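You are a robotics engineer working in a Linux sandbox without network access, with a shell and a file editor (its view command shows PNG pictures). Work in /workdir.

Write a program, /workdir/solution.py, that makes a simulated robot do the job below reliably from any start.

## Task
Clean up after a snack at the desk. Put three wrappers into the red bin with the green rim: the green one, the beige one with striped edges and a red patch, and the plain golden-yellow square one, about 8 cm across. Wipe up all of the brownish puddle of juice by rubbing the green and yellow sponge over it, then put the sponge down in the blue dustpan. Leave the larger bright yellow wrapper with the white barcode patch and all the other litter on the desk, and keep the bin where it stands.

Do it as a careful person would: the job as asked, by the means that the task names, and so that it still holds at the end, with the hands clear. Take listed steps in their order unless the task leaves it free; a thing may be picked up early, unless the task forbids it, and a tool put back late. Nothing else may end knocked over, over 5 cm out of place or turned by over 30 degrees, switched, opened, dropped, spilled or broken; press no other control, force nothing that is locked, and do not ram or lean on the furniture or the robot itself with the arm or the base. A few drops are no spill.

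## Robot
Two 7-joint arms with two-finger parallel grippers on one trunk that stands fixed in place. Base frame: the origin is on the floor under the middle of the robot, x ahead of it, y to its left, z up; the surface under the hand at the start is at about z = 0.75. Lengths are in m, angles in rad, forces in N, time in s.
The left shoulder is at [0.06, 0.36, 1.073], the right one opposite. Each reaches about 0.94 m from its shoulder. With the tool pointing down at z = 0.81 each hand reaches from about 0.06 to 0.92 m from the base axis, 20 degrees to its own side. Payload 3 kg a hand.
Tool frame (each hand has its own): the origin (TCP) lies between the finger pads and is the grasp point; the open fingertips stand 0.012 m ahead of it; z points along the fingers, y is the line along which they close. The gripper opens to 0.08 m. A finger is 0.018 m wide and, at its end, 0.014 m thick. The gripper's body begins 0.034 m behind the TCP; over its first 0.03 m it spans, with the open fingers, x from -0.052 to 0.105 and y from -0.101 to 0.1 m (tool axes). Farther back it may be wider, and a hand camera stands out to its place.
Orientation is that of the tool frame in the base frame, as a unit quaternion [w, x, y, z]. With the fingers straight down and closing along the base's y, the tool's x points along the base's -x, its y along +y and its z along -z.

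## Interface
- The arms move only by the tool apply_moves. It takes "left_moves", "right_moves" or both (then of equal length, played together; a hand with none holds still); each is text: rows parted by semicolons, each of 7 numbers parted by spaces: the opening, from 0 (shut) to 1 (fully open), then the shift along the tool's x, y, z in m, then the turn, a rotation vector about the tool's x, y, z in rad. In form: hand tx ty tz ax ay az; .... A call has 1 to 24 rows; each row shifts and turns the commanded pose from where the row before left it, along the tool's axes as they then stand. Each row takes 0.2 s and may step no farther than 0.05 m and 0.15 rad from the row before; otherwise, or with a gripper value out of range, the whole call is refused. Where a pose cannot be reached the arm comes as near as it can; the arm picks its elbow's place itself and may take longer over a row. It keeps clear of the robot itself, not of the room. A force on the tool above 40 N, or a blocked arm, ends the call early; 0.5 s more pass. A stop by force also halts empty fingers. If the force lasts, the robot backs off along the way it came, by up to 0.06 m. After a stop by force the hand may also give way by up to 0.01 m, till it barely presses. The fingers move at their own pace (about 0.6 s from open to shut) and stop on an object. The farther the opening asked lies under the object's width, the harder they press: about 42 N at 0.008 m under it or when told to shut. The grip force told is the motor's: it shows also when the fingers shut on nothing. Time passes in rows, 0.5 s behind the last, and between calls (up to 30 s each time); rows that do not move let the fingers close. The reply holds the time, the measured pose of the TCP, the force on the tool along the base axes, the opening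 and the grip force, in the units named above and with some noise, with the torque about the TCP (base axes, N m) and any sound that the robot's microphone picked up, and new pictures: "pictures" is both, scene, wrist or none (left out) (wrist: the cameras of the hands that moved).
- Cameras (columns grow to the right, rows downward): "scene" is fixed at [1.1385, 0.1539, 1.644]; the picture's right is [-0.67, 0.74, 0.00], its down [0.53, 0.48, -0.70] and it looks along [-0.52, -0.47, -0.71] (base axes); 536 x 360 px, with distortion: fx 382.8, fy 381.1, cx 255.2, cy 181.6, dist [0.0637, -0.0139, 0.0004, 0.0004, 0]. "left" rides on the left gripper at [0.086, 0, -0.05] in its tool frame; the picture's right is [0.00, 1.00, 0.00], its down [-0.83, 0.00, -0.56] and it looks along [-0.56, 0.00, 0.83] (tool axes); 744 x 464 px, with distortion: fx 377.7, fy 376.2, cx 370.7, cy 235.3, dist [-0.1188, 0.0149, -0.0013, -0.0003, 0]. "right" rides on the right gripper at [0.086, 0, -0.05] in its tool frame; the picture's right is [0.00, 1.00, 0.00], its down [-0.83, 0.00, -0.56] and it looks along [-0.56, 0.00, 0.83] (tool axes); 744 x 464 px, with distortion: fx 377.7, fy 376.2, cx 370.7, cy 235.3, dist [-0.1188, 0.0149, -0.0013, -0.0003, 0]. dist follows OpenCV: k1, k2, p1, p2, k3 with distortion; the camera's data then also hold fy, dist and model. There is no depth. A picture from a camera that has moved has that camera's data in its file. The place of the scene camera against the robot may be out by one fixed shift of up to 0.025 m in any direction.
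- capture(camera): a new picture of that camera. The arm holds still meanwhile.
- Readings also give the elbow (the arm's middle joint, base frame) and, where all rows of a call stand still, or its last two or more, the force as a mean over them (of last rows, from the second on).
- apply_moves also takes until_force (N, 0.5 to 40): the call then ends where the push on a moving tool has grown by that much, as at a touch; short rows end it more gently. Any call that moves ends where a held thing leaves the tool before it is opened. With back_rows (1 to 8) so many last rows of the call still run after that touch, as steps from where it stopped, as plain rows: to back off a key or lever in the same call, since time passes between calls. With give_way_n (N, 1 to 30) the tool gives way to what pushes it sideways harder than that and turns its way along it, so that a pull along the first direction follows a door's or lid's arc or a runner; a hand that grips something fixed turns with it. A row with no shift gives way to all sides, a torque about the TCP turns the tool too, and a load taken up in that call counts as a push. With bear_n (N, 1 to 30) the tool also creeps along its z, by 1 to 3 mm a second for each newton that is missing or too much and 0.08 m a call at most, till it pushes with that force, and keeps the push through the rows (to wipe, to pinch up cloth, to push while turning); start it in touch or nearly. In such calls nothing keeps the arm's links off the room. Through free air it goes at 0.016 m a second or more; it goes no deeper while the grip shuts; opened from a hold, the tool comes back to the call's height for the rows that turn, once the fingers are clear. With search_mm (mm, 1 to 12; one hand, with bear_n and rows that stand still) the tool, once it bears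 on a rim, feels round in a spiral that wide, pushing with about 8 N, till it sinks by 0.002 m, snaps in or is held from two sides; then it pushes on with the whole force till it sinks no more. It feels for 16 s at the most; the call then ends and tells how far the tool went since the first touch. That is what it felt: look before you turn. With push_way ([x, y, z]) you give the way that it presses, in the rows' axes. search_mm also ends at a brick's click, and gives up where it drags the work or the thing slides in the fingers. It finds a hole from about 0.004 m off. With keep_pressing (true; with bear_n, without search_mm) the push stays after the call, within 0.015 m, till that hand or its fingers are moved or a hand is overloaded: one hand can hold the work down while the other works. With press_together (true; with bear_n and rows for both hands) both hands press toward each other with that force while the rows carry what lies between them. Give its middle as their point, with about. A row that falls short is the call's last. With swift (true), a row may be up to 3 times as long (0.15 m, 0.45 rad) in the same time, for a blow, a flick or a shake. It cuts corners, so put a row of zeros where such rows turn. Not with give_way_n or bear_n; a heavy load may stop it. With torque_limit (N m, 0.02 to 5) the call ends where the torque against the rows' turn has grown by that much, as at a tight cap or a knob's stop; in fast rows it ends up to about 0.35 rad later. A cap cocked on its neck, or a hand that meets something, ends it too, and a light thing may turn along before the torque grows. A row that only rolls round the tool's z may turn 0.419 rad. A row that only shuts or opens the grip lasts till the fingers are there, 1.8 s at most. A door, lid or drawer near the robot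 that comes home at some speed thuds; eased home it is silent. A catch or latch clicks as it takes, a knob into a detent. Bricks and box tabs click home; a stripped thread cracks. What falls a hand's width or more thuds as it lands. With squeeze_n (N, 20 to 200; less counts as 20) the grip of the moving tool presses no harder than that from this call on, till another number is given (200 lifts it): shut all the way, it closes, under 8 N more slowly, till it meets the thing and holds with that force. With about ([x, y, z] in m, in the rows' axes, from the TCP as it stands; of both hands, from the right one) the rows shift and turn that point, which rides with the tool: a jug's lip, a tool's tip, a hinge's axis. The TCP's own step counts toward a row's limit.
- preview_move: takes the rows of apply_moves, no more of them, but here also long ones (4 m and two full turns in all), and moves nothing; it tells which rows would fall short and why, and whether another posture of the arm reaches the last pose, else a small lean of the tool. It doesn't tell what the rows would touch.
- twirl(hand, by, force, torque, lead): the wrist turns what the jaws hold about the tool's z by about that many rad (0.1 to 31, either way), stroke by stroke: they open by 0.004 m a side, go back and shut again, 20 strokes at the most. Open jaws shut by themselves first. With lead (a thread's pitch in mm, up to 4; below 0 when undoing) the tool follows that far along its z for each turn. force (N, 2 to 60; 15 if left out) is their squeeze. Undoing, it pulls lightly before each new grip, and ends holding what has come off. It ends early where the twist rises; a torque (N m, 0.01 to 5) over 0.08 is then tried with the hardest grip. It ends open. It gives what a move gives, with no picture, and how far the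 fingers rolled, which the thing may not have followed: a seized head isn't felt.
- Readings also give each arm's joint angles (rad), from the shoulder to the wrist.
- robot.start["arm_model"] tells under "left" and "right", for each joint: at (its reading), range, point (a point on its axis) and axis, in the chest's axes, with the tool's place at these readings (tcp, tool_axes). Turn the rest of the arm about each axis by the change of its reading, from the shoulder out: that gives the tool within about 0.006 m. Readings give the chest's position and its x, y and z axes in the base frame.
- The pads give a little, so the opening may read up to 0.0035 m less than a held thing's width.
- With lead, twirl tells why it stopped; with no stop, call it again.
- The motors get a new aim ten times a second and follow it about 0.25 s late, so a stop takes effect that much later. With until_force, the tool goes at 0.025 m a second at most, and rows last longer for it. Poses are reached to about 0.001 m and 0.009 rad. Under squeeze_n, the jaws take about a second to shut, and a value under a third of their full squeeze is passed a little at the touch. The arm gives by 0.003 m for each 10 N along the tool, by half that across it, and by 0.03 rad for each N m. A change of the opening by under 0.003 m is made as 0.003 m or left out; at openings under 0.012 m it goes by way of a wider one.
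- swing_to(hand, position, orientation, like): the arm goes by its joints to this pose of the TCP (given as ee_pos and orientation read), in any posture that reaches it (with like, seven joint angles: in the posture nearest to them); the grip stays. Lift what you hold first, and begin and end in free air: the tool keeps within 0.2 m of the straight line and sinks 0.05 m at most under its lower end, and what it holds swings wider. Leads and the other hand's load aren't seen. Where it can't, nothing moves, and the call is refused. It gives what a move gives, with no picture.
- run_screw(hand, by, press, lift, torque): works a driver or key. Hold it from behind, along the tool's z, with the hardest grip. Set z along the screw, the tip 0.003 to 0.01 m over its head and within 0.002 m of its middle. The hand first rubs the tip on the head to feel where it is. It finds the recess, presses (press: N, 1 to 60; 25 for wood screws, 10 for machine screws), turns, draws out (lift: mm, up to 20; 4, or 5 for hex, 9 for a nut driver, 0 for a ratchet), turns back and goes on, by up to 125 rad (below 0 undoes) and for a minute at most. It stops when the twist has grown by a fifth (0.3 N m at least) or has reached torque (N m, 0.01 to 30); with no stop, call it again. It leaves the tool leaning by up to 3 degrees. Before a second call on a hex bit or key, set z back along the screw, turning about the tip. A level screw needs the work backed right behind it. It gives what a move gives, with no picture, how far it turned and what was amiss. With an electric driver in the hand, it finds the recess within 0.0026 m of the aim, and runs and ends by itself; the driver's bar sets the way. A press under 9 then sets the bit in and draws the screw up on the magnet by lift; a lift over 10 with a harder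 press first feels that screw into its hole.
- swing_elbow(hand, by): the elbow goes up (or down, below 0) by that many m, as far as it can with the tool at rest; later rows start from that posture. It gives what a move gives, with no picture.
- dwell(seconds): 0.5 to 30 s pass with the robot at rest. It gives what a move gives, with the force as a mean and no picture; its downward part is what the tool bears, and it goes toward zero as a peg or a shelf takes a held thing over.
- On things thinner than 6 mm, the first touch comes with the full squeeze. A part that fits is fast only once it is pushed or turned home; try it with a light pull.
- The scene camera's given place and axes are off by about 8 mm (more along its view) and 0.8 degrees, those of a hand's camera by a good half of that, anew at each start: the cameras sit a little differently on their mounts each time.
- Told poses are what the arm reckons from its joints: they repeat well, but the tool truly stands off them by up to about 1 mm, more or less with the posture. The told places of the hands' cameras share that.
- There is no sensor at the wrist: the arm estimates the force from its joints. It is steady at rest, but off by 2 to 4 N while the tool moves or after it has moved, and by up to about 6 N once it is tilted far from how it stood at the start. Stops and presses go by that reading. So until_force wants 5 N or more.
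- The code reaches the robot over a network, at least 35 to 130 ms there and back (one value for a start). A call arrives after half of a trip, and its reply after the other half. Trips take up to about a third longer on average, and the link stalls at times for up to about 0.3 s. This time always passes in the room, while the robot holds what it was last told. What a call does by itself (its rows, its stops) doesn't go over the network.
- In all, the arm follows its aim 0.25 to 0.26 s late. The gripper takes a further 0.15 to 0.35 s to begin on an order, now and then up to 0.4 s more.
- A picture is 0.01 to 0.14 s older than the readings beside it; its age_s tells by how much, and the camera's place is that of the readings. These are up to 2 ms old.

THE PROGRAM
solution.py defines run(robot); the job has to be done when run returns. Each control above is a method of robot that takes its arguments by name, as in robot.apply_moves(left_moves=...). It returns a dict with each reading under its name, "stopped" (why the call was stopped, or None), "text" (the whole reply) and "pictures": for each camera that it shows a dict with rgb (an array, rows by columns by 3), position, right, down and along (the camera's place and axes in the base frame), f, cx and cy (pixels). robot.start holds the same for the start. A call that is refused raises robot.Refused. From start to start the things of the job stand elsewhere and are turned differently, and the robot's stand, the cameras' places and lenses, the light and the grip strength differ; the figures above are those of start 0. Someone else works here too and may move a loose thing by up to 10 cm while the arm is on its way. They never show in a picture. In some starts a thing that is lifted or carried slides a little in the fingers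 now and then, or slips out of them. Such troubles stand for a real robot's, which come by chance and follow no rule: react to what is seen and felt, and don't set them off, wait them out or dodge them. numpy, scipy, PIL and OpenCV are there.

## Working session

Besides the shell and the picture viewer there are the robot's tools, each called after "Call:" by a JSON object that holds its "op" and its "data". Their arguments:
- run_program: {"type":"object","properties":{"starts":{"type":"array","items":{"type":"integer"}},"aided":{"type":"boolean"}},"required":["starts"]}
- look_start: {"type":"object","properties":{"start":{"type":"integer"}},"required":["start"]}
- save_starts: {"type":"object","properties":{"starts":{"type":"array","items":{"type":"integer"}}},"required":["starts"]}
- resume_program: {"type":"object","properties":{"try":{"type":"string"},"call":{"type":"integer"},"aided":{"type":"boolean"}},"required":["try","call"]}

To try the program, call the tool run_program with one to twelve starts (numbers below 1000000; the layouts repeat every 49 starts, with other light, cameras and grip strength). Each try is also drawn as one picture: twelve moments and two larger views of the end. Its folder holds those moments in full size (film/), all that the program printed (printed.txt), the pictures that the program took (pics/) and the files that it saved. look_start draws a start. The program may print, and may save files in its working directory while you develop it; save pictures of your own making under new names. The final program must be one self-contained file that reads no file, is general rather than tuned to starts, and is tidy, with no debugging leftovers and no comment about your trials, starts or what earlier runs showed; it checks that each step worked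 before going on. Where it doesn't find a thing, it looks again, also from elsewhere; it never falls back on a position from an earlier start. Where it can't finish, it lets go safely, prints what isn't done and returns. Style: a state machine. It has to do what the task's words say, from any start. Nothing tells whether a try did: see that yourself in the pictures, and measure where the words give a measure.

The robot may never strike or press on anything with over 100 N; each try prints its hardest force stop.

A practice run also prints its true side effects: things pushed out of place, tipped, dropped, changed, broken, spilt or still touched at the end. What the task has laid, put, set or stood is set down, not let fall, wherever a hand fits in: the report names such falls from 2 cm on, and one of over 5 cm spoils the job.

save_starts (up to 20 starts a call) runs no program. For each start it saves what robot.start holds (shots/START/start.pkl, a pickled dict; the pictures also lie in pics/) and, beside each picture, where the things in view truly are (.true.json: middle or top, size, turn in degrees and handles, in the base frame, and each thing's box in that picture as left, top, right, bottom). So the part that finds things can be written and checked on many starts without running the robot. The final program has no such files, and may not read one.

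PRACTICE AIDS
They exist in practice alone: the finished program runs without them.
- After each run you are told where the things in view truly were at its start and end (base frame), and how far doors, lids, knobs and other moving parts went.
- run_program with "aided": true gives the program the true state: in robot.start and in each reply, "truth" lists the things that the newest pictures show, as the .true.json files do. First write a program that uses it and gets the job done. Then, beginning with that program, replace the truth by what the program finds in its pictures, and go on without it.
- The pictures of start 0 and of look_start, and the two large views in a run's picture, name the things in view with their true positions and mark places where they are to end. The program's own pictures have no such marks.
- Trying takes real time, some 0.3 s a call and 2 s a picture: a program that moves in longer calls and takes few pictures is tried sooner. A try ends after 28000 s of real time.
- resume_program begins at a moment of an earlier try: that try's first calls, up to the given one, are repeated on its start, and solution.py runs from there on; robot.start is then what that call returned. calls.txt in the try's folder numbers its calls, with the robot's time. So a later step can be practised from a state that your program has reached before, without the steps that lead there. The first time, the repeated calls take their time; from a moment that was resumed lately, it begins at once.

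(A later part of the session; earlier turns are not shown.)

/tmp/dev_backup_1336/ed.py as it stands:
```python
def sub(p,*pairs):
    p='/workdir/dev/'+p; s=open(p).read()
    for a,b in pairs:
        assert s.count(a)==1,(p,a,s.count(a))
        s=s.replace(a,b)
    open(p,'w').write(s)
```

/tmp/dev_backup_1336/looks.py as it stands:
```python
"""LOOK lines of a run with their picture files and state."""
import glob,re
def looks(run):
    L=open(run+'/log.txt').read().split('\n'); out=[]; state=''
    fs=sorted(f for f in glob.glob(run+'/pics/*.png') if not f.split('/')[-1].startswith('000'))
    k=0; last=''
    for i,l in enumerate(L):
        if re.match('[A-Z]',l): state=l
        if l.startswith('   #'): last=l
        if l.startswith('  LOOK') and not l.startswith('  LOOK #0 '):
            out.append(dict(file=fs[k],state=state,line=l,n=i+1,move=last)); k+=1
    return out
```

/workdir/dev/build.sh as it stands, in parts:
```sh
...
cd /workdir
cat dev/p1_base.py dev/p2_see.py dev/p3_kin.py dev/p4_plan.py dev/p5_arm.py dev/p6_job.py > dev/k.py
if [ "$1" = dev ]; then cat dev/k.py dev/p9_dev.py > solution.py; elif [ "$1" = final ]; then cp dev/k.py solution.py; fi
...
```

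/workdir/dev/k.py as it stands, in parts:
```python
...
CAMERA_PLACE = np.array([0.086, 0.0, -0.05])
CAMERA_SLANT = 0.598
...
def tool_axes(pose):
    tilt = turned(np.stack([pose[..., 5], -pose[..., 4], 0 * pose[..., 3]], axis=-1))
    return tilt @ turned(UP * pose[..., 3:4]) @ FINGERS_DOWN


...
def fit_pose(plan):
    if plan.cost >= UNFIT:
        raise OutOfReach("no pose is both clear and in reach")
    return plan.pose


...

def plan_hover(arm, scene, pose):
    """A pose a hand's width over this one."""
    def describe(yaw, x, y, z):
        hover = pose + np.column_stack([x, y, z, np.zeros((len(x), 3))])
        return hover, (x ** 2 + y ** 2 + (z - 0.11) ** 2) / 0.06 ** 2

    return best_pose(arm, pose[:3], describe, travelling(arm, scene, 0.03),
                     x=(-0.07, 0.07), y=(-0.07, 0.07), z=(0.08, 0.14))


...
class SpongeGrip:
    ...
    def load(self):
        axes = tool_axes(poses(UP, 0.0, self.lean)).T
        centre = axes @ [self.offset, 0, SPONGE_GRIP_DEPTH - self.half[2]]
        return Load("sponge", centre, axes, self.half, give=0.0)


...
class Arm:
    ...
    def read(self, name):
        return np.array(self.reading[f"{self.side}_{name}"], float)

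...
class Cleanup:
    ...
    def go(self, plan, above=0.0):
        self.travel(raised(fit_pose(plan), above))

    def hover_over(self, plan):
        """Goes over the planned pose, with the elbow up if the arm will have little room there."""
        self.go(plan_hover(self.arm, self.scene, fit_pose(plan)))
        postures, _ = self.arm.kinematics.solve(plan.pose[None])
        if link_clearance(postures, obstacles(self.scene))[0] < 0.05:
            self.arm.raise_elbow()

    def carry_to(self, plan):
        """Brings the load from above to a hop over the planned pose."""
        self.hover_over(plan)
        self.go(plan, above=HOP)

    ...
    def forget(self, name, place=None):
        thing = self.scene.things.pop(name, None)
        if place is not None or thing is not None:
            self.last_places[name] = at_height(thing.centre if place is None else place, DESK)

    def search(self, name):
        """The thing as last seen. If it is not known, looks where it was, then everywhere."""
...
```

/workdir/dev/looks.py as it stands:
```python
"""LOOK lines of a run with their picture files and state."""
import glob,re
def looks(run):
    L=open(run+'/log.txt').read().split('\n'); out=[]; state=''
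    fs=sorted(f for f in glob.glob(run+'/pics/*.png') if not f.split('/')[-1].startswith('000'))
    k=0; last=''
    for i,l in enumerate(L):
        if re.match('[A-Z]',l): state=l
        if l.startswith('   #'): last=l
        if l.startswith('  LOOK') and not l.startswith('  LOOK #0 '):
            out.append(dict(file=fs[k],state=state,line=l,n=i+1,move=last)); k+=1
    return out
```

View /workdir/view/a.png

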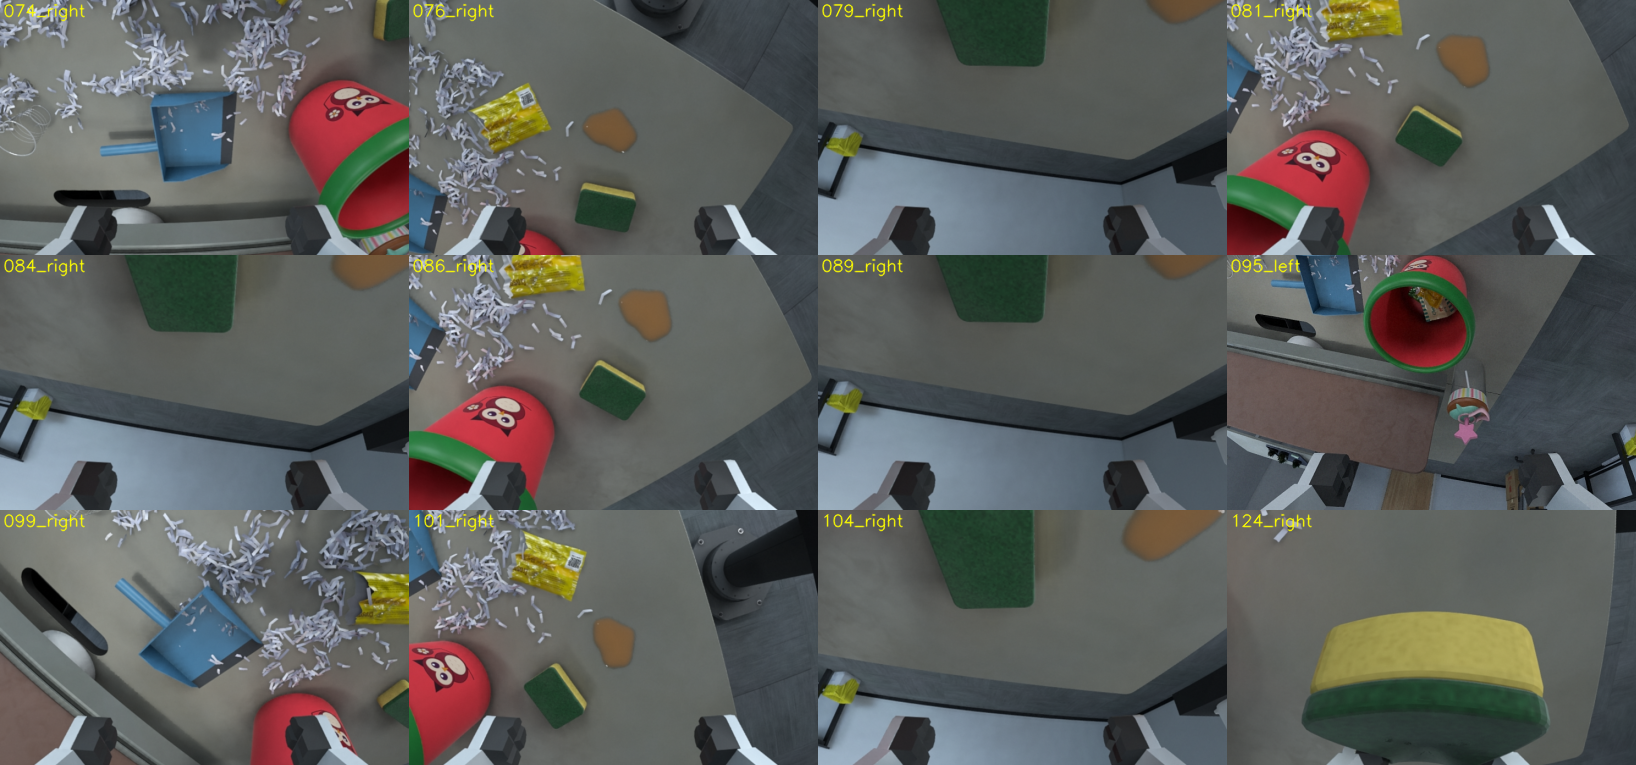

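```bash
cd /workdir; cat dev/p9_dev.py | head -90; for f in runs/03[24]_*/log.txt; do echo "$f $(grep -c plan_sponge_grip $f) $(grep -c plan_pinch $f) $(grep plan_sponge_grip $f | tail -1 | grep -o "{.*}")"; done
```

```text
# ======================= development logging (not part of the final file) =======================
import json as _json, time as _time, traceback as _tb
_log = open('log.txt', 'w')
def _say(*a):
    print(*a, file=_log, flush=True)
_NM = {'bin':'red bin','sponge':'sponge','green wrapper':'pea snack wrapper','golden wrapper':'toffee wrapper','beige wrapper':'cake wrapper','dustpan':'desk dustpan','tumbler':'pink star cap','large wrapper':'wafer wrapper'}
_T = {}; _job = []; _calls = [0]; _now = [0.0]
def _f(v, d=3): return '[' + ' '.join(f'{x:.{d}f}' for x in np.ravel(v)) + ']'
def _truth(rep):
    t = rep.get('truth')
    if t is None: return
    if isinstance(t, dict) and 'things' in t: t = t['things']
    for x in t:
        old = _T.get(x['name'])
        held = _job and any(a.load is not None and _NM[a.load.name] == x['name'] for a in _job[0].arms)
        if old is not None and not held and np.linalg.norm(np.subtract(old['centre'], x['centre'])) > 0.003:
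            _say('      TRUTH', x['name'], _f(old['centre']), '->', _f(x['centre']))
        _T[x['name']] = x
class _Robot:
    def __init__(s, r): s.r = r; s.start = r.start; s.Refused = r.Refused; _truth(r.start)
    def apply_moves(s, **kw):
        _calls[0] += 1
        rep = s.r.apply_moves(**kw); _truth(rep); _now[0] = rep['time']
        side = 'left' if 'left_moves' in kw else 'right'
        job = _job[0]; arm = job.arms[side == 'left']
        old, arm.reading = arm.reading, rep
        pts = travelling(arm, job.scene, 0).points; P = arm.kinematics.forward(arm.read('joint angles'))
        Q, _ = arm.kinematics.solve(arm.pose[None])
        opts = {k: v for k, v in kw.items() if k not in ('pictures', side + '_moves')}
        _say('   #%d t%.1f %s n%d' % (_calls[0], rep['time'], side[0], kw[side + '_moves'].count(';') + 1), _f(arm.pose), 'F', _f(arm.read('ft_force'), 0), 'w%.4f g%.0f' % (arm.read('gripper_width'), arm.read('grasp_force')),
             'clr %.0f/%.0f/%.0f' % tuple(1000 * min(0.099, c[0]) for c in (hand_clearance(arm.pose[None], arm.opening, pts), link_clearance(P, pts), link_clearance(Q, pts))),
             'q', _f(arm.read('joint angles'), 1), opts or '', (rep['stopped'] or '').replace('the force on the tool ','').split('(the read')[0].split('; the comm')[0].replace(' (%s hand)'%side,'').replace('changed by as much as was asked','touch'), *[l for l in rep['text'].split('\n') if 'sound' in l or 'short' in l])
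        arm.reading = old
        return rep
    def capture(s, **kw):
        _calls[0] += 1
        rep = s.r.capture(**kw); _truth(rep); return rep
    def __getattr__(s, name):
        def call(**kw):
            _calls[0] += 1; rep = getattr(s.r, name)(**kw); _say('   #%d' % _calls[0], name, kw, rep.get('stopped'), _f(rep[kw['hand'] + '_ee_pos']), _f(rep[kw['hand'] + '_joint angles'], 1)); return rep
        return call
_take_in = Scene.take_in
def _logged_take_in(self, side, picture, opening, load=None):
    view, seen = _take_in(self, side, picture, opening, load)
    out = ['rail%.3f' % self.things['rail'].centre[0]] if 'rail' in self.things else []
    for n, t in seen.items():
        e = ''
        if _NM.get(n) in _T:
            c = np.array(_T[_NM[n]]['centre'])
            if n == 'dustpan': c = c - 0.05 * heading(np.radians(_T[_NM[n]]['yaw']))
            e = ' e%.0f' % (1000 * level_distance(c, t.centre))
        out.append('%s%s%s%s' % (n.split()[0], _f(t.centre[:2]), e, '' if t.whole else ' part'))
    _say('  LOOK #%d' % _calls[0], side, 'eye', _f(view.eye, 2), '|', ', '.join(out))
    return view, seen
Scene.take_in = _logged_take_in
_bc, _jl = bin_contents, juice_left
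def bin_contents(*a):
    c = _bc(*a); _say('  DEBUG', np.round(c * 1e4, 1).tolist()); return c
def juice_left(view, labels, stain):
    f, h = _jl(view, labels, stain); _say('  DEBUG', (int(f.sum()), int(h.sum()), int(stain.mask.sum()))); return f, h
def _wrap_plan(name):
    f = globals()[name]
    def g(arm, *a, **k):
        t = _time.process_time(); p = f(arm, *a, **k)
        if not (name == 'plan_stow' and a[3][0] != a[3][1]): _say('  %s %s cost %.1f' % (name, arm.side[0], p.cost), _f(p.pose), {k: round(float(v), 3) for k, v in p.values.items()}, '%.1fs' % (_time.process_time() - t))
        return p
    globals()[name] = g
for _n in [n for n in list(globals()) if n.startswith('plan_')]: _wrap_plan(_n)
def _wrap_state(name):
    f = getattr(Cleanup, name)
    def g(self):
        if name != 'choose': _say(name.upper(), self.job, 't%.0f' % _now[0])
        try:
            return f(self)
        except Exception as e:
            _say('!! TROUBLE', name, repr(e)); raise
    setattr(Cleanup, name, g)
for _s in State:
    if _s is not State.DONE: _wrap_state(_s.name.lower())
def run(robot):
    job = Cleanup(_Robot(robot)); _job.append(job)
    job.run()
    print('t=%.0f calls=%d cpu=%.0f' % (_now[0], _calls[0], _time.process_time()))
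runs/032_start2451/log.txt 2 6 {'lean': 0.388, 'offset': 0.006, 'roll': -0.054}
runs/032_start2456/log.txt 2 6 {'lean': -0.231, 'offset': -0.016, 'roll': -0.226}
runs/032_start2459/log.txt 3 6 {'lean': -0.478, 'offset': -0.016, 'roll': -0.071}
runs/032_start2465/log.txt 2 6 {'lean': 0.157, 'offset': 0.006, 'roll': -0.016}
runs/032_start2467/log.txt 2 6 {'lean': 0.191, 'offset': 0.008, 'roll': -0.054}
runs/032_start2470/log.txt 2 6 {'lean': 0.165, 'offset': 0.011, 'roll': 0.007}
runs/032_start2475/log.txt 2 6 {'lean': 0.282, 'offset': 0.018, 'roll': -0.057}
runs/032_start2477/log.txt 2 6 {'lean': 0.16, 'offset': 0.016, 'roll': 0.019}
runs/032_start2478/log.txt 2 6 {'lean': 0.315, 'offset': 0.004, 'roll': 0.001}
runs/032_start2481/log.txt 2 6 {'lean': 0.339, 'offset': 0.006, 'roll': -0.085}
runs/032_start2492/log.txt 2 6 {'lean': 0.2, 'offset': 0.007, 'roll': 0.001}
runs/032_start2495/log.txt 2 6 {'lean': 0.056, 'offset': -0.0, 'roll': -0.009}
runs/034_start2461/log.txt 2 6 {'lean': -0.349, 'offset': -0.0, 'roll': -0.055}
runs/034_start2464/log.txt 2 6 {'lean': 0.004, 'offset': 0.004, 'roll': 0.019}
runs/034_start2471/log.txt 2 6 {'lean': 0.002, 'offset': 0.001, 'roll': -0.008}
runs/034_start2472/log.txt 2 6 {'lean': 0.166, 'offset': 0.006, 'roll': -0.01}
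runs/034_start2486/log.txt 2 6 {'lean': -0.48, 'offset': -0.008, 'roll': -0.008}
runs/034_start2489/log.txt 2 6 {'lean': 0.059, 'offset': 0.003, 'roll': -0.205}
runs/034_start2497/log.txt 2 6 {'lean': -0.006, 'offset': -0.001, 'roll': -0.016}
runs/034_start2498/log.txt 2 6 {'lean': -0.159, 'offset': 0.0, 'roll': 0.003}
runs/034_start2514/log.txt 2 6 {'lean': 0.185, 'offset': 0.003, 'roll': -0.024}
runs/034_start2524/log.txt 2 6 {'lean': 0.318, 'offset': 0.014, 'roll': -0.053}
runs/034_start2527/log.txt 2 6 {'lean': 0.157, 'offset': 0.01, 'roll': -0.114}
runs/034_start2530/log.txt 2 6 {'lean': 0.358, 'offset': 0.007, 'roll': -0.079}
```

```bash
cd /workdir; cat > /tmp/hov.py <<'EOF'
import sys,glob,re,json; sys.path.insert(0,'dev')
import numpy as np
from looks import looks
rows=[]
for pat in sys.argv[1:]:
  for f in sorted(glob.glob('runs/%s_*/log.txt'%pat)):
    r=f[:-8]; text=open(f).read().split('\n')
    for l in looks(r):
        prev=[t for t in text[:l['n']] if 'plan_' in t or 'LOOK' in t][-3:]
        if len(prev)<3 or 'plan_hover' not in prev[-1]: continue
        pl=[t for t in prev if 'plan_pinch' in t or 'plan_sponge_grip' in t]
        if not pl: continue
        state=[t for t in text[:l['n']] if t.startswith(('PINCH','TAKE'))][-1]
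        name='sponge' if state.startswith('TAKE') else state.split()[1]
        m=re.search(name+r'\[(-?[\d.]+) (-?[\d.]+)\]([^,]*)',l['line'].split('|')[1])
        lean=eval(re.search(r'\{.*\}',pl[-1])[0])['lean']
        if not m: rows.append((r,name,lean,9,9,'UNSEEN')); continue
        c=json.load(open(l['file'][:-3]+'json')); d=np.array([float(m[1]),float(m[2]),0.766 if name=='sponge' else 0.75])-c['position']
        rows.append((r,name,lean,np.arctan2(d@c['down'],d@c['along']),np.arctan2(d@c['right'],d@c['along']),'part' if 'part' in m[3] else ''))
print(len(rows))
for x in sorted(rows,key=lambda x:x[3]):
    if x[3]<-0.3 or x[3]>0.2 or x[5]: print('%s %s lean %.2f v %.2f h %.2f %s'%x)
EOF
python3 /tmp/hov.py 02[2-9] 03[1-4]
```

```text
0
```

```bash
cd /workdir; cat dev/looks.py; grep -n -A22 "^TAKE_SPONGE" runs/032_start2459/log.txt | cut -c1-170
```

```text
"""LOOK lines of a run with their picture files and state."""
import glob,re
def looks(run):
    L=open(run+'/log.txt').read().split('\n'); out=[]; state=''
    fs=sorted(f for f in glob.glob(run+'/pics/*.png') if not f.split('/')[-1].startswith('000'))
    k=0; last=''
    for i,l in enumerate(L):
        if re.match('[A-Z]',l): state=l
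        if l.startswith('   #'): last=l
        if l.startswith('  LOOK') and not l.startswith('  LOOK #0 '):
            out.append(dict(file=fs[k],state=state,line=l,n=i+1,move=last)); k+=1
    return out
93:TAKE_SPONGE puddle t115
94-  plan_look r cost 0.4 [0.761 -0.568 1.038 -0.063 -0.181 -0.042] {'ahead': -0.178, 'aside': -0.053, 'further': 1.018} 0.4s
95-   #55 t118.3 r n10 [0.758 -0.569 1.038 -0.070 -0.190 -0.037] F [2 1 0] w0.0794 g0 clr 99/99/99 q [-0.3 0.8 -0.0 0.9 -0.1 1.6 -0.2]  
96-  LOOK #56 right eye [0.68 -0.56 1.10] | rail1.002, dustpan[0.841 -0.587]
97-  plan_look r cost 0.1 [0.466 -0.226 1.026 0.193 -0.488 -0.111] {'ahead': -0.5, 'aside': -0.015, 'further': 1.007} 0.3s
98-   #57 t122.4 r n13 [0.464 -0.228 1.024 0.194 -0.484 -0.122] F [2 0 3] w0.0794 g0 clr 99/99/99 q [0.1 -0.0 0.2 2.2 0.0 1.5 0.1]  
99-  LOOK #58 right eye [0.41 -0.24 1.10] | rail1.002, sponge[0.609 -0.206], large[0.516 -0.389], puddle[0.450 -0.233]
100-  plan_sponge_grip r cost 4.7 [0.612 -0.194 0.776 1.660 0.079 -0.475] {'lean': -0.48, 'offset': -0.011, 'roll': -0.036} 0.4s
101-  plan_sponge_grip l cost 6.5 [0.611 -0.200 0.776 -1.499 0.195 -0.467] {'lean': 0.48, 'offset': 0.004, 'roll': 0.161} 0.4s
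102-  plan_hover r cost 0.8 [0.583 -0.161 0.895 1.660 0.079 -0.475] {'x': -0.029, 'y': 0.033, 'z': 0.119} 0.3s
103-   #59 t130.9 r n17 [0.533 -0.161 0.894 1.660 0.078 -0.471] F [-0 -1 1] w0.0794 g0 clr 61/99/99 q [0.2 0.3 0.4 2.2 -0.7 1.0 -0.7]  
104-   #60 t131.9 r n2 [0.583 -0.161 0.895 1.657 0.073 -0.470] F [0 0 1] w0.0794 g0 clr 26/99/99 q [0.2 0.4 0.3 2.0 -0.7 1.0 -0.7]  
105-  LOOK #61 right eye [0.58 -0.22 0.97] | rail1.002, sponge[0.611 -0.204], puddle[0.457 -0.230]
106-  plan_sponge_grip r cost 4.7 [0.614 -0.188 0.776 1.610 0.090 -0.474] {'lean': -0.478, 'offset': -0.016, 'roll': -0.071} 0.3s
107-   #62 t134.4 r n6 [0.614 -0.188 0.801 1.612 0.093 -0.478] F [-0 -1 0] w0.0794 g0 clr 3/79/79 q [0.2 0.6 0.2 2.0 -0.8 0.9 -0.6]  
108-   #63 t136.4 r n7 [0.614 -0.188 0.776 1.613 0.093 -0.478] F [1 -1 1] w0.0794 g0 clr -6/73/74 q [0.2 0.7 0.2 1.9 -0.9 0.9 -0.6] {'until_force': 5} 
109-   #64 t138.1 r n2 [0.614 -0.188 0.777 1.613 0.091 -0.474] F [1 0 3] w0.0327 g10 clr -0/72/73 q [0.2 0.7 0.2 1.9 -0.9 0.9 -0.6] {'squeeze_n': 200} stopped in row 2: t
110-   #65 t139.0 r n2 [0.614 -0.187 0.778 1.613 0.091 -0.474] F [0 0 2] w0.0323 g10 clr -0/73/74 q [0.2 0.7 0.2 1.9 -0.9 0.9 -0.6] {'squeeze_n': 200} 
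111-   #66 t140.0 r n2 [0.614 -0.188 0.802 1.613 0.089 -0.474] F [1 -1 -0] w0.0323 g9 clr 8/79/78 q [0.2 0.6 0.2 2.0 -0.8 0.9 -0.6]  
112-WIPE puddle t140
113-  plan_wipe r cost 0.6 [0.457 -0.214 0.776 1.571 0.000 -0.478] {} 0.4s
114-  plan_hover r cost 0.0 [0.457 -0.214 0.886 1.571 0.000 -0.478] {'x': -0.0, 'y': -0.0, 'z': 0.11} 0.2s
115-   #67 t143.3 r n10 [0.457 -0.214 0.885 1.575 0.005 -0.484] F [0 -1 -0] w0.0323 g8 clr 99/99/99 q [0.1 0.1 0.3 2.5 -0.6 0.9 -0.6]  
```

```bash
cd /workdir; sed -i "s/prev=\[t for t in text\[:l\['n'\]\] if/prev=[t for t in text[:l['n']-1] if/" /tmp/hov.py; python3 /tmp/hov.py '02[2-9]' '03[1-4]'
```

```text
299
runs/022_start1966 sponge lean 0.47 v -0.52 h -0.19 part
runs/031_start711 sponge lean 0.30 v -0.43 h 0.06 
runs/032_start2456 sponge lean 0.32 v -0.42 h -0.17 part
runs/023_start1966 sponge lean 0.32 v -0.41 h -0.11 part
runs/032_start2492 sponge lean 0.22 v -0.39 h 0.06 part
runs/031_start711 sponge lean 0.17 v -0.33 h 0.07 
runs/031_start715 beige lean 0.38 v -0.32 h -0.18 part
runs/022_start1988 sponge lean 0.32 v -0.31 h -0.07 
runs/025_start708 beige lean 0.37 v -0.30 h -0.10 part
runs/025_start706 beige lean 0.27 v -0.30 h -0.03 part
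runs/031_start715 beige lean 0.32 v -0.28 h -0.05 part
runs/034_start2472 beige lean 0.38 v -0.28 h -0.03 part
runs/023_start1989 beige lean 0.31 v -0.26 h -0.06 part
runs/022_start1980 beige lean 0.23 v -0.26 h -0.02 part
runs/032_start2470 beige lean 0.20 v -0.24 h -0.02 part
runs/023_start1981 beige lean 0.46 v 9.00 h 9.00 UNSEEN
runs/025_start705 beige lean -0.03 v 9.00 h 9.00 UNSEEN
runs/025_start707 beige lean 0.47 v 9.00 h 9.00 UNSEEN
runs/031_start704 beige lean 0.43 v 9.00 h 9.00 UNSEEN
runs/034_start2471 beige lean 0.47 v 9.00 h 9.00 UNSEEN
```

```bash
cd /workdir; grep -n -A16 "^PINCH_WRAPPER beige" runs/034_start2471/log.txt | cut -c1-190; grep -n -A16 "^PINCH_WRAPPER beige" runs/031_start704/log.txt | cut -c1-190
```

```text
38:PINCH_WRAPPER beige wrapper t42
39-  plan_pinch r cost 3.3 [0.862 -0.063 0.766 -0.210 0.443 -0.095] {'lean': 0.453, 'ahead': -0.014, 'aside': 0.0} 0.5s
40-  plan_hover r cost 0.4 [0.851 -0.028 0.871 -0.210 0.443 -0.095] {'x': -0.011, 'y': 0.035, 'z': 0.105} 0.3s
41-   #21 t47.3 r n9 [0.802 -0.035 1.006 -0.207 0.436 -0.094] F [2 1 -1] w0.0799 g0 clr 87/99/99 q [0.5 0.7 -0.0 1.3 -0.3 0.8 0.9]  
42-   #22 t49.7 r n8 [0.851 -0.028 0.873 -0.212 0.445 -0.092] F [2 1 0] w0.0799 g0 clr 26/99/99 q [0.5 1.1 -0.1 0.9 -0.3 0.8 0.9]  
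43-  LOOK #23 right eye [0.76 -0.01 0.88] | rail1.006, beige[0.885 -0.071]
44-  plan_pinch r cost 3.6 [0.866 -0.069 0.766 -0.246 0.451 -0.113] {'lean': 0.465, 'ahead': -0.014, 'aside': -0.003} 0.5s
45-   #24 t52.2 r n3 [0.816 -0.020 0.790 -0.247 0.455 -0.118] F [2 0 -0] w0.0799 g0 clr 34/95/99 q [0.5 1.2 -0.1 1.1 -0.4 0.6 1.0]  
46-   #25 t54.4 r n4 [0.865 -0.066 0.791 -0.247 0.447 -0.115] F [3 0 -1] w0.0799 g0 clr 11/40/44 q [0.4 1.3 -0.1 0.8 -0.3 0.7 0.9]  
47-   #26 t57.0 r n15 [0.865 -0.069 0.765 -0.243 0.452 -0.112] F [1 1 1] w0.0799 g0 clr 9/36/39 q [0.4 1.4 -0.1 0.7 -0.3 0.7 0.9] {'until_force': 5} stopped in row 10: touch
48-   #27 t62.4 r n2 [0.868 -0.069 0.764 -0.241 0.454 -0.108] F [1 -0 5] w0.0017 g20 clr 8/35/38 q [0.4 1.4 -0.1 0.6 -0.3 0.7 0.8] {'bear_n': 4, 'squeeze_n': 20} 
49-   #28 t63.4 r n2 [0.867 -0.070 0.786 -0.241 0.450 -0.109] F [2 1 -2] w0.0017 g19 clr 10/36/40 q [0.4 1.3 -0.1 0.7 -0.3 0.7 0.9]  
50-DISCARD_WRAPPER beige wrapper t63
51-  plan_look r cost 0.4 [0.823 -0.281 1.132 -0.105 0.117 0.066] {'ahead': 0.11, 'aside': 0.078, 'further': 0.999} 0.3s
52-  plan_hover r cost 0.5 [0.853 -0.030 0.898 -0.241 0.450 -0.109] {'x': -0.014, 'y': 0.039, 'z': 0.112} 0.3s
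53-   #29 t67.0 r n4 [0.818 -0.020 0.786 -0.241 0.452 -0.110] F [3 -0 0] w0.0017 g19 clr 31/93/98 q [0.5 1.2 -0.1 1.0 -0.4 0.6 1.0]  
54-   #30 t68.8 r n6 [0.852 -0.030 0.898 -0.241 0.450 -0.109] F [3 1 -0] w0.0017 g19 clr 27/99/99 q [0.5 1.1 -0.1 0.9 -0.3 0.8 0.9]  
40:PINCH_WRAPPER beige wrapper t42
41-  plan_pinch r cost 0.0 [0.728 0.018 0.764 -0.111 0.003 -0.000] {'lean': 0.003, 'ahead': -0.001, 'aside': 0.001} 0.4s
42-  plan_hover r cost 0.0 [0.728 0.019 0.874 -0.111 0.003 -0.000] {'x': 0.001, 'y': 0.001, 'z': 0.11} 0.3s
43-   #21 t45.7 r n7 [0.730 -0.070 1.002 -0.108 0.004 -0.006] F [1 -1 2] w0.0800 g0 clr 51/99/99 q [0.3 0.6 0.1 1.3 -0.1 1.2 0.6]  
44-   #22 t47.3 r n5 [0.729 0.020 0.875 -0.108 0.008 0.002] F [0 0 2] w0.0800 g0 clr 56/99/99 q [0.4 0.9 0.1 1.1 -0.1 1.1 0.7]  
45-  LOOK #23 right eye [0.64 0.03 0.92] | rail1.005, beige[0.722 0.017] e5
46-  plan_pinch r cost 0.0 [0.723 0.017 0.764 -0.122 0.017 -0.002] {'lean': 0.018, 'ahead': 0.0, 'aside': 0.0} 0.4s
47-   #24 t49.3 r n3 [0.722 0.017 0.789 -0.128 0.018 -0.001] F [-0 0 0] w0.0800 g0 clr 56/99/99 q [0.5 1.0 0.1 1.2 -0.1 0.9 0.7]  
48-   #25 t52.0 r n15 [0.723 0.017 0.764 -0.118 0.018 -0.003] F [0 1 2] w0.0800 g0 clr 47/94/98 q [0.5 1.1 0.1 1.1 -0.1 0.9 0.7] {'until_force': 5} stopped in row 10: touch
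49-      TRUTH cake wrapper [0.725 0.013 0.753] -> [0.726 0.016 0.759]
50-   #26 t56.9 r n2 [0.723 0.017 0.763 -0.120 0.014 -0.001] F [0 1 5] w0.0016 g19 clr 47/94/97 q [0.5 1.1 0.1 1.1 -0.1 0.9 0.7] {'bear_n': 4, 'squeeze_n': 20} 
51-   #27 t57.9 r n2 [0.722 0.017 0.787 -0.120 0.012 -0.003] F [0 1 -0] w0.0016 g19 clr 56/99/99 q [0.5 1.1 0.1 1.2 -0.1 0.9 0.7]  
52-DISCARD_WRAPPER beige wrapper t58
53-  plan_look r cost 0.2 [0.794 -0.258 1.131 0.013 0.004 0.042] {'ahead': 0.004, 'aside': 0.042, 'further': 0.998} 0.3s
54-   #28 t60.3 r n6 [0.758 -0.001 0.959 -0.118 0.010 -0.001] F [-1 2 2] w0.0016 g19 clr 59/99/99 q [0.4 0.9 0.1 0.9 -0.1 1.3 0.6]  
55-!! INJECT ('drop', 'discard_wrapper', 'beige wrapper', 2, 0.5, 0) [0.773 -0.114 1.036]
56-   #29 t68.3 r n9 [0.773 -0.115 1.036 -0.062 0.009 0.022] F [0 1 1] w0.0000 g28 clr 99/99/99 q [0.3 0.7 0.1 1.1 -0.1 1.3 0.4]  stopped in row 4: the held thing left the tool
--
65:PINCH_WRAPPER beige wrapper t74
66-  plan_look r cost 0.2 [0.681 0.008 1.022 1.111 -0.039 -0.368] {'ahead': -0.347, 'aside': -0.128, 'further': 1.004} 0.3s
67-   #34 t78.7 r n13 [0.681 0.009 1.020 1.112 -0.037 -0.371] F [-0 1 0] w0.0800 g0 clr 99/99/99 q [0.5 0.9 0.2 0.9 -0.4 1.7 -0.4]  
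68-  LOOK #35 right eye [0.65 -0.05 1.10] | rail1.006, beige[0.860 -0.061] e4
69-  plan_pinch r cost 3.0 [0.846 -0.054 0.766 -0.248 0.369 -0.094] {'lean': 0.381, 'ahead': -0.011, 'aside': 0.004} 0.4s
70-  plan_hover r cost 0.7 [0.837 -0.017 0.877 -0.248 0.369 -0.094] {'x': -0.009, 'y': 0.037, 'z': 0.111} 0.3s
71-   #36 t83.5 r n15 [0.838 -0.019 0.879 -0.251 0.370 -0.093] F [0 1 1] w0.0800 g0 clr 24/91/93 q [0.5 1.1 0.0 0.8 -0.3 0.9 0.9]  
72-  LOOK #37 right eye [0.74 0.01 0.89] | rail1.006, beige[0.860 -0.070] e12
73-  plan_pinch r cost 3.1 [0.843 -0.062 0.766 -0.470 0.383 -0.194] {'lean': 0.429, 'ahead': -0.013, 'aside': -0.001} 0.4s
74-   #38 t86.2 r n5 [0.793 -0.012 0.792 -0.473 0.382 -0.196] F [-0 2 1] w0.0800 g0 clr 41/83/86 q [0.6 1.1 -0.1 1.1 -0.4 0.7 1.3]  
75-      TRUTH cake wrapper [0.858 -0.058 0.761] -> [0.858 -0.059 0.757]
76-   #39 t87.6 r n4 [0.843 -0.062 0.791 -0.471 0.376 -0.194] F [-0 2 1] w0.0800 g0 clr 10/25/27 q [0.5 1.3 -0.1 0.8 -0.3 0.8 1.1]  
77-      TRUTH cake wrapper [0.858 -0.059 0.757] -> [0.858 -0.059 0.754]
78-   #40 t90.2 r n15 [0.844 -0.062 0.766 -0.463 0.394 -0.192] F [-1 1 2] w0.0800 g0 clr 13/21/23 q [0.5 1.3 -0.1 0.8 -0.3 0.8 1.1] {'until_force': 5} stopped in row 10: touch
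79-      TRUTH cake wrapper [0.858 -0.059 0.754] -> [0.854 -0.067 0.758]
80-   #41 t95.3 r n2 [0.844 -0.062 0.766 -0.463 0.387 -0.195] F [0 2 5] w0.0016 g18 clr 14/21/24 q [0.5 1.4 -0.1 0.7 -0.3 0.8 1.1] {'bear_n': 4, 'squeeze_n': 20} 
81-   #42 t96.3 r n2 [0.844 -0.062 0.790 -0.463 0.385 -0.194] F [1 1 0] w0.0016 g19 clr 11/23/27 q [0.5 1.3 -0.1 0.8 -0.3 0.8 1.1]  
```

```bash
cd /workdir/dev; cp ../solution.py final_036.py; python3 - <<'EOF'
from ed import sub
sub('p4_plan.py',('''def plan_hover(arm, scene, pose):
    """A pose a hand's width over this one."""
    def describe(yaw, x, y, z):
        hover = pose + np.column_stack([x, y, z, np.zeros((len(x), 3))])
        return hover, (x ** 2 + y ** 2 + (z - 0.11) ** 2) / 0.06 ** 2
''','''def plan_hover(arm, scene, pose, watched=None):
    """A pose a hand's width over this one; a watched place is kept off the picture's top edge."""
    def describe(_, x, y, z):
        hover = pose + np.column_stack([x, y, z, np.zeros((len(x), 3))])
        cost = (x ** 2 + y ** 2 + (z - 0.11) ** 2) / 0.06 ** 2
        if watched is not None:
            sight = (watched - hover[:, :3]) @ tool_axes(pose) - CAMERA_PLACE
            above_middle = CAMERA_SLANT - np.arctan2(-sight[:, 0], sight[:, 2])
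            cost += (np.maximum(above_middle - 0.15, 0) / 0.08) ** 2
        return hover, cost
'''))
sub('p6_job.py',('''    def hover_over(self, plan):''','''    def hover_over(self, plan, watched=None):'''),
('''self.go(plan_hover(self.arm, self.scene, fit_pose(plan)))''','''self.go(plan_hover(self.arm, self.scene, fit_pose(plan), watched))'''),
('''            self.hover_over(plan)
            self.forget(name)''','''            self.hover_over(plan, thing.centre)
            self.forget(name)'''))
EOF
cd /workdir; dev/build.sh dev; awk 'length>100' dev/k.py; cat dev/brief.sh
```

```text
#!/bin/bash
# usage: brief.sh 019
for s in /workdir/runs/$1_*; do echo "== $(basename $s) L$(( ${s##*start} % 49 )) $(tail -1 $s/printed.txt)"; python3 - $s/log.txt <<'P'
import sys,re
L=open(sys.argv[1]).read().split('\n')
for i,l in enumerate(L):
    if l.startswith('!!'): print('  ',i+1,l[:150])
    elif 'TRUTH' in l and 'ring' not in l:
        v=[float(x) for x in re.findall(r'-?\d+\.\d+',l)]
        d=((v[0]-v[3])**2+(v[1]-v[4])**2)**.5
        if (d>0.025 and v[2]<0.87) or ('wrapper' not in l and 'sponge' not in l) or 'wafer' in l: print('  ',i+1,l.strip()[:110])
    elif 'passed its' in l or 'left the tool' in l and 'squeeze_n' not in l or 'thud' in l and 'n2' not in l: print('  ',i+1,re.sub(r' q \[.*?\]','',l.strip())[:170])
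    else:
        m=re.search(r'clr (-?\d+)/(-?\d+)/',l)
        if m and min(int(m[1]),int(m[2]))<0 and not ('0.77' in l and 'w0.0[0-3]' not in l and int(m[1])>-10): print('  ',i+1,re.sub(r' q \[.*?\]','',l.strip())[:130])
P
done
```

Call:
{"op": "run_program", "data": {"starts": [4906,4955,5004,4942,4929,4969,4971,4974,4928,4931,4936,4939]}}

```text
start 4906: the program ran to its end; ended at 251 s after 106 calls; force stops 1, the hardest at 40 N; side effects: none; picture: runs/037_start4906/film.png
truly, at the start (base frame, m): toffee wrapper middle [0.632, 0.319, 0.757], turned -129.0 degrees; red bin middle [0.93, 0.05, 0.849], turned -90.0 degrees; pea snack wrapper middle [0.757, 0.3, 0.755], turned 36.0 degrees; cake wrapper middle [0.916, 0.251, 0.754], turned -158.0 degrees; sponge middle [0.724, 0.124, 0.766]; desk dustpan middle [0.956, -0.268, 0.778], turned -89.0 degrees
truly, at the end (base frame, m): toffee wrapper middle [0.929, 0.066, 0.776]; red bin middle [0.93, 0.05, 0.849], turned -90.0 degrees; pea snack wrapper middle [0.944, 0.039, 0.758]; cake wrapper middle [0.924, 0.059, 0.763]; sponge middle [0.934, -0.212, 0.769]; desk dustpan middle [0.956, -0.268, 0.778], turned -89.0 degrees
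t=251 calls=106 cpu=31

start 4955: the program ran to its end; ended at 195 s after 86 calls; force stops 0; side effects: none; picture: runs/037_start4955/film.png
truly, at the start (base frame, m): toffee wrapper middle [0.632, 0.319, 0.757], turned -129.0 degrees; red bin middle [0.93, 0.05, 0.849], turned -90.0 degrees; pea snack wrapper middle [0.757, 0.301, 0.755], turned 36.0 degrees; cake wrapper middle [0.916, 0.251, 0.754], turned -158.0 degrees; sponge middle [0.724, 0.124, 0.766]; desk dustpan middle [0.956, -0.268, 0.778], turned -89.0 degrees
truly, at the end (base frame, m): toffee wrapper middle [0.935, 0.044, 0.777]; red bin middle [0.93, 0.05, 0.849], turned -90.0 degrees; pea snack wrapper middle [0.932, 0.04, 0.758]; cake wrapper middle [0.924, 0.05, 0.764]; sponge middle [0.932, -0.213, 0.769]; desk dustpan middle [0.956, -0.268, 0.778], turned -89.0 degrees
t=195 calls=86 cpu=24

start 5004: the program ran to its end; ended at 196 s after 86 calls; force stops 0; side effects: none; picture: runs/037_start5004/film.png
truly, at the start (base frame, m): toffee wrapper middle [0.632, 0.319, 0.757], turned -129.0 degrees; red bin middle [0.93, 0.05, 0.849], turned -90.0 degrees; pea snack wrapper middle [0.757, 0.3, 0.755], turned 36.0 degrees; cake wrapper middle [0.916, 0.251, 0.754], turned -158.0 degrees; sponge middle [0.724, 0.124, 0.766]; desk dustpan middle [0.956, -0.268, 0.778], turned -89.0 degrees
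truly, at the end (base frame, m): toffee wrapper middle [0.94, 0.052, 0.769]; red bin middle [0.93, 0.05, 0.849], turned -90.0 degrees; cake wrapper middle [0.928, 0.041, 0.762]; sponge middle [0.932, -0.215, 0.769], turned 2.0 degrees; desk dustpan middle [0.956, -0.268, 0.778], turned -89.0 degrees
t=196 calls=86 cpu=23

start 4942: the program ran to its end; ended at 189 s after 88 calls; force stops 0; side effects: none; picture: runs/037_start4942/film.png
truly, at the start (base frame, m): toffee wrapper middle [0.338, -0.03, 0.757], turned 118.0 degrees; red bin middle [0.76, -0.28, 0.849], turned 88.0 degrees; pea snack wrapper middle [0.662, 0.014, 0.755], turned -174.0 degrees; cake wrapper middle [0.811, 0.013, 0.754], turned -45.0 degrees; sponge middle [0.565, -0.143, 0.766]; desk dustpan middle [0.851, -0.532, 0.778], turned -162.0 degrees; green bin ring middle [0.76, -0.28, 0.938], turned 88.0 degrees
truly, at the end (base frame, m): toffee wrapper middle [0.731, -0.268, 0.773]; red bin middle [0.76, -0.28, 0.849], turned 88.0 degrees; pea snack wrapper middle [0.788, -0.29, 0.758]; cake wrapper middle [0.776, -0.272, 0.764]; sponge middle [0.886, -0.517, 0.769]; desk dustpan middle [0.851, -0.532, 0.778], turned -162.0 degrees
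t=189 calls=88 cpu=24

start 4929: the program ran to its end; ended at 186 s after 87 calls; force stops 0; side effects: none; picture: runs/037_start4929/film.png
truly, at the start (base frame, m): toffee wrapper middle [0.421, -0.028, 0.757], turned -160.0 degrees; red bin middle [0.758, -0.264, 0.849], turned -176.0 degrees; pea snack wrapper middle [0.658, 0.019, 0.755], turned 64.0 degrees; cake wrapper middle [0.855, -0.038, 0.754], turned -110.0 degrees; sponge middle [0.576, -0.23, 0.766]; desk dustpan middle [0.837, -0.516, 0.778], turned -163.0 degrees; green bin ring middle [0.758, -0.264, 0.938], turned -176.0 degrees
truly, at the end (base frame, m): toffee wrapper middle [0.758, -0.257, 0.775]; red bin middle [0.758, -0.264, 0.849], turned -176.0 degrees; pea snack wrapper middle [0.726, -0.26, 0.758]; cake wrapper middle [0.749, -0.255, 0.762]; sponge middle [0.883, -0.497, 0.769], turned 25.0 degrees; desk dustpan middle [0.837, -0.516, 0.778], turned -163.0 degrees
t=186 calls=87 cpu=24

start 4969: the program ran to its end; ended at 200 s after 88 calls; force stops 0; side effects: none; picture: runs/037_start4969/film.png
truly, at the start (base frame, m): toffee wrapper middle [0.296, -0.034, 0.757], turned -114.0 degrees; red bin middle [0.747, -0.279, 0.849], turned 175.0 degrees; pea snack wrapper middle [0.502, -0.017, 0.755], turned 13.0 degrees; cake wrapper middle [0.832, -0.044, 0.754], turned -121.0 degrees; sponge middle [0.525, -0.227, 0.766]; desk dustpan middle [0.879, -0.613, 0.778], turned -149.0 degrees; wafer wrapper middle [0.47, -0.443, 0.756], turned -39.0 degrees; green bin ring middle [0.747, -0.279, 0.938], turned 175.0 degrees
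truly, at the end (base frame, m): red bin middle [0.747, -0.279, 0.849], turned 175.0 degrees; pea snack wrapper middle [0.739, -0.272, 0.758]; cake wrapper middle [0.739, -0.281, 0.763]; sponge middle [0.91, -0.571, 0.769], turned 1.0 degrees; desk dustpan middle [0.879, -0.613, 0.778], turned -149.0 degrees
t=200 calls=88 cpu=23

start 4971: the program ran to its end; ended at 196 s after 85 calls; force stops 0; side effects: none; picture: runs/037_start4971/film.png
truly, at the start (base frame, m): toffee wrapper middle [0.474, -0.094, 0.757], turned 77.0 degrees; red bin middle [0.786, -0.235, 0.849], turned -113.0 degrees; pea snack wrapper middle [0.731, -0.012, 0.755], turned -40.0 degrees; cake wrapper middle [0.858, 0.014, 0.754], turned -101.0 degrees; sponge middle [0.57, -0.216, 0.766]; desk dustpan middle [0.876, -0.56, 0.778], turned 110.0 degrees; wafer wrapper middle [0.52, -0.393, 0.756], turned -39.0 degrees; green bin ring middle [0.786, -0.235, 0.938], turned -113.0 degrees
truly, at the end (base frame, m): red bin middle [0.786, -0.235, 0.849], turned -113.0 degrees; pea snack wrapper middle [0.792, -0.248, 0.758]; cake wrapper middle [0.791, -0.237, 0.764]; sponge middle [0.879, -0.613, 0.769], turned 142.0 degrees; desk dustpan middle [0.876, -0.56, 0.778], turned 110.0 degrees
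t=196 calls=85 cpu=23

start 4974: the program ran to its end; ended at 545 s after 254 calls; force stops 0; side effects: none; picture: runs/037_start4974/film.png
truly, at the start (base frame, m): toffee wrapper middle [0.258, -0.065, 0.757], turned -123.0 degrees; red bin middle [0.68, -0.25, 0.849], turned -90.0 degrees; pea snack wrapper middle [0.588, -0.074, 0.755], turned 75.0 degrees; cake wrapper middle [0.756, -0.052, 0.754], turned 162.0 degrees; sponge middle [0.507, -0.219, 0.766]; desk dustpan middle [0.813, -0.543, 0.778], turned 176.0 degrees; pink star cap middle [0.928, -0.084, 0.994], turned -90.0 degrees; green bin ring middle [0.68, -0.25, 0.938], turned -90.0 degrees; cupcake lid middle [0.927, -0.084, 0.87], turned -90.0 degrees
truly, at the end (base frame, m): red bin middle [0.68, -0.25, 0.849], turned -90.0 degrees; pea snack wrapper middle [0.668, -0.25, 0.764]; cake wrapper middle [0.681, -0.259, 0.766]; sponge middle [0.853, -0.543, 0.769], turned -175.0 degrees; desk dustpan middle [0.813, -0.543, 0.778], turned 176.0 degrees; green bin ring middle [0.68, -0.25, 0.938], turned -90.0 degrees
CHECK_BIN: the green wrapper does not show in the bin
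CHECK_BIN: the green wrapper does not show in the bin
CHECK_BIN: the green wrapper does not show in the bin
CHECK_BIN: the green wrapper does not show in the bin
CHECK_BIN: the green wrapper does not show in the bin
CHECK_BIN: the green wrapper does not show in the bin
CHECK_BIN: the green wrapper does not show in the bin
Not done: the green wrapper is not in the bin.
t=544 calls=254 cpu=82

start 4928: the program ran to its end; ended at 199 s after 92 calls; force stops 0; side effects: none; picture: runs/037_start4928/film.png
truly, at the start (base frame, m): toffee wrapper middle [0.329, -0.035, 0.757], turned 33.0 degrees; red bin middle [0.785, -0.234, 0.849], turned -86.0 degrees; pea snack wrapper middle [0.517, -0.045, 0.755], turned -138.0 degrees; cake wrapper middle [0.775, -0.002, 0.754], turned 54.0 degrees; sponge middle [0.569, -0.174, 0.766]; desk dustpan middle [0.867, -0.467, 0.778], turned 178.0 degrees; green bin ring middle [0.785, -0.234, 0.938], turned -86.0 degrees; wafer wrapper middle [0.47, -0.393, 0.756], turned -39.0 degrees; pink star cap middle [0.978, -0.084, 0.994], turned -90.0 degrees
truly, at the end (base frame, m): toffee wrapper middle [0.779, -0.255, 0.779]; red bin middle [0.785, -0.234, 0.849], turned -86.0 degrees; pea snack wrapper middle [0.812, -0.229, 0.759]; cake wrapper middle [0.775, -0.226, 0.764]; sponge middle [0.901, -0.477, 0.769], turned 177.0 degrees; desk dustpan middle [0.864, -0.466, 0.778], turned 177.0 degrees
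t=199 calls=92 cpu=24

start 4931: the program ran to its end; ended at 200 s after 93 calls; force stops 0; side effects: none; picture: runs/037_start4931/film.png
truly, at the start (base frame, m): toffee wrapper middle [0.318, -0.013, 0.757], turned -126.0 degrees; red bin middle [0.68, -0.25, 0.849], turned -90.0 degrees; pea snack wrapper middle [0.561, -0.035, 0.755], turned 29.0 degrees; cake wrapper middle [0.734, 0.01, 0.754], turned -135.0 degrees; sponge middle [0.501, -0.212, 0.766]; desk dustpan middle [0.748, -0.54, 0.778], turned -13.0 degrees; green bin ring middle [0.68, -0.25, 0.938], turned -90.0 degrees
truly, at the end (base frame, m): red bin middle [0.68, -0.25, 0.849], turned -90.0 degrees; pea snack wrapper middle [0.671, -0.257, 0.759]; cake wrapper middle [0.678, -0.254, 0.763]; sponge middle [0.7, -0.525, 0.769], turned 178.0 degrees; desk dustpan middle [0.748, -0.54, 0.778], turned -13.0 degrees; green bin ring middle [0.68, -0.25, 0.938], turned -90.0 degrees; wafer wrapper middle [0.42, -0.393, 0.756], turned -39.0 degrees
t=200 calls=93 cpu=25

start 4936: the program ran to its end; ended at 188 s after 85 calls; force stops 0; side effects: none; picture: runs/037_start4936/film.png
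truly, at the start (base frame, m): toffee wrapper middle [0.44, -0.067, 0.757], turned -23.0 degrees; red bin middle [0.71, -0.245, 0.849], turned -16.0 degrees; pea snack wrapper middle [0.57, 0.028, 0.755], turned -143.0 degrees; cake wrapper middle [0.754, -0.008, 0.754], turned 70.0 degrees; sponge middle [0.53, -0.19, 0.766]; desk dustpan middle [0.748, -0.577, 0.778], turned 76.0 degrees
truly, at the end (base frame, m): toffee wrapper middle [0.707, -0.239, 0.772]; red bin middle [0.71, -0.245, 0.849], turned -16.0 degrees; pea snack wrapper middle [0.737, -0.252, 0.759]; cake wrapper middle [0.72, -0.235, 0.764]; sponge middle [0.733, -0.624, 0.769], turned 88.0 degrees; desk dustpan middle [0.748, -0.577, 0.778], turned 76.0 degrees
t=188 calls=85 cpu=23

start 4939: the program ran to its end; ended at 177 s after 82 calls; force stops 0; side effects: none; picture: runs/037_start4939/film.png
truly, at the start (base frame, m): toffee wrapper middle [0.381, 0.028, 0.757], turned 108.0 degrees; red bin middle [0.73, -0.25, 0.849], turned -90.0 degrees; pea snack wrapper middle [0.484, -0.062, 0.755], turned -94.0 degrees; cake wrapper middle [0.656, -0.053, 0.754], turned 165.0 degrees; sponge middle [0.527, -0.225, 0.766]; desk dustpan middle [0.796, -0.525, 0.778], turned 155.0 degrees
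truly, at the end (base frame, m): red bin middle [0.73, -0.25, 0.849], turned -90.0 degrees; pea snack wrapper middle [0.737, -0.248, 0.758]; cake wrapper middle [0.722, -0.249, 0.765]; sponge middle [0.841, -0.544, 0.769], turned -23.0 degrees; desk dustpan middle [0.796, -0.525, 0.778], turned 155.0 degrees
t=177 calls=82 cpu=23
```

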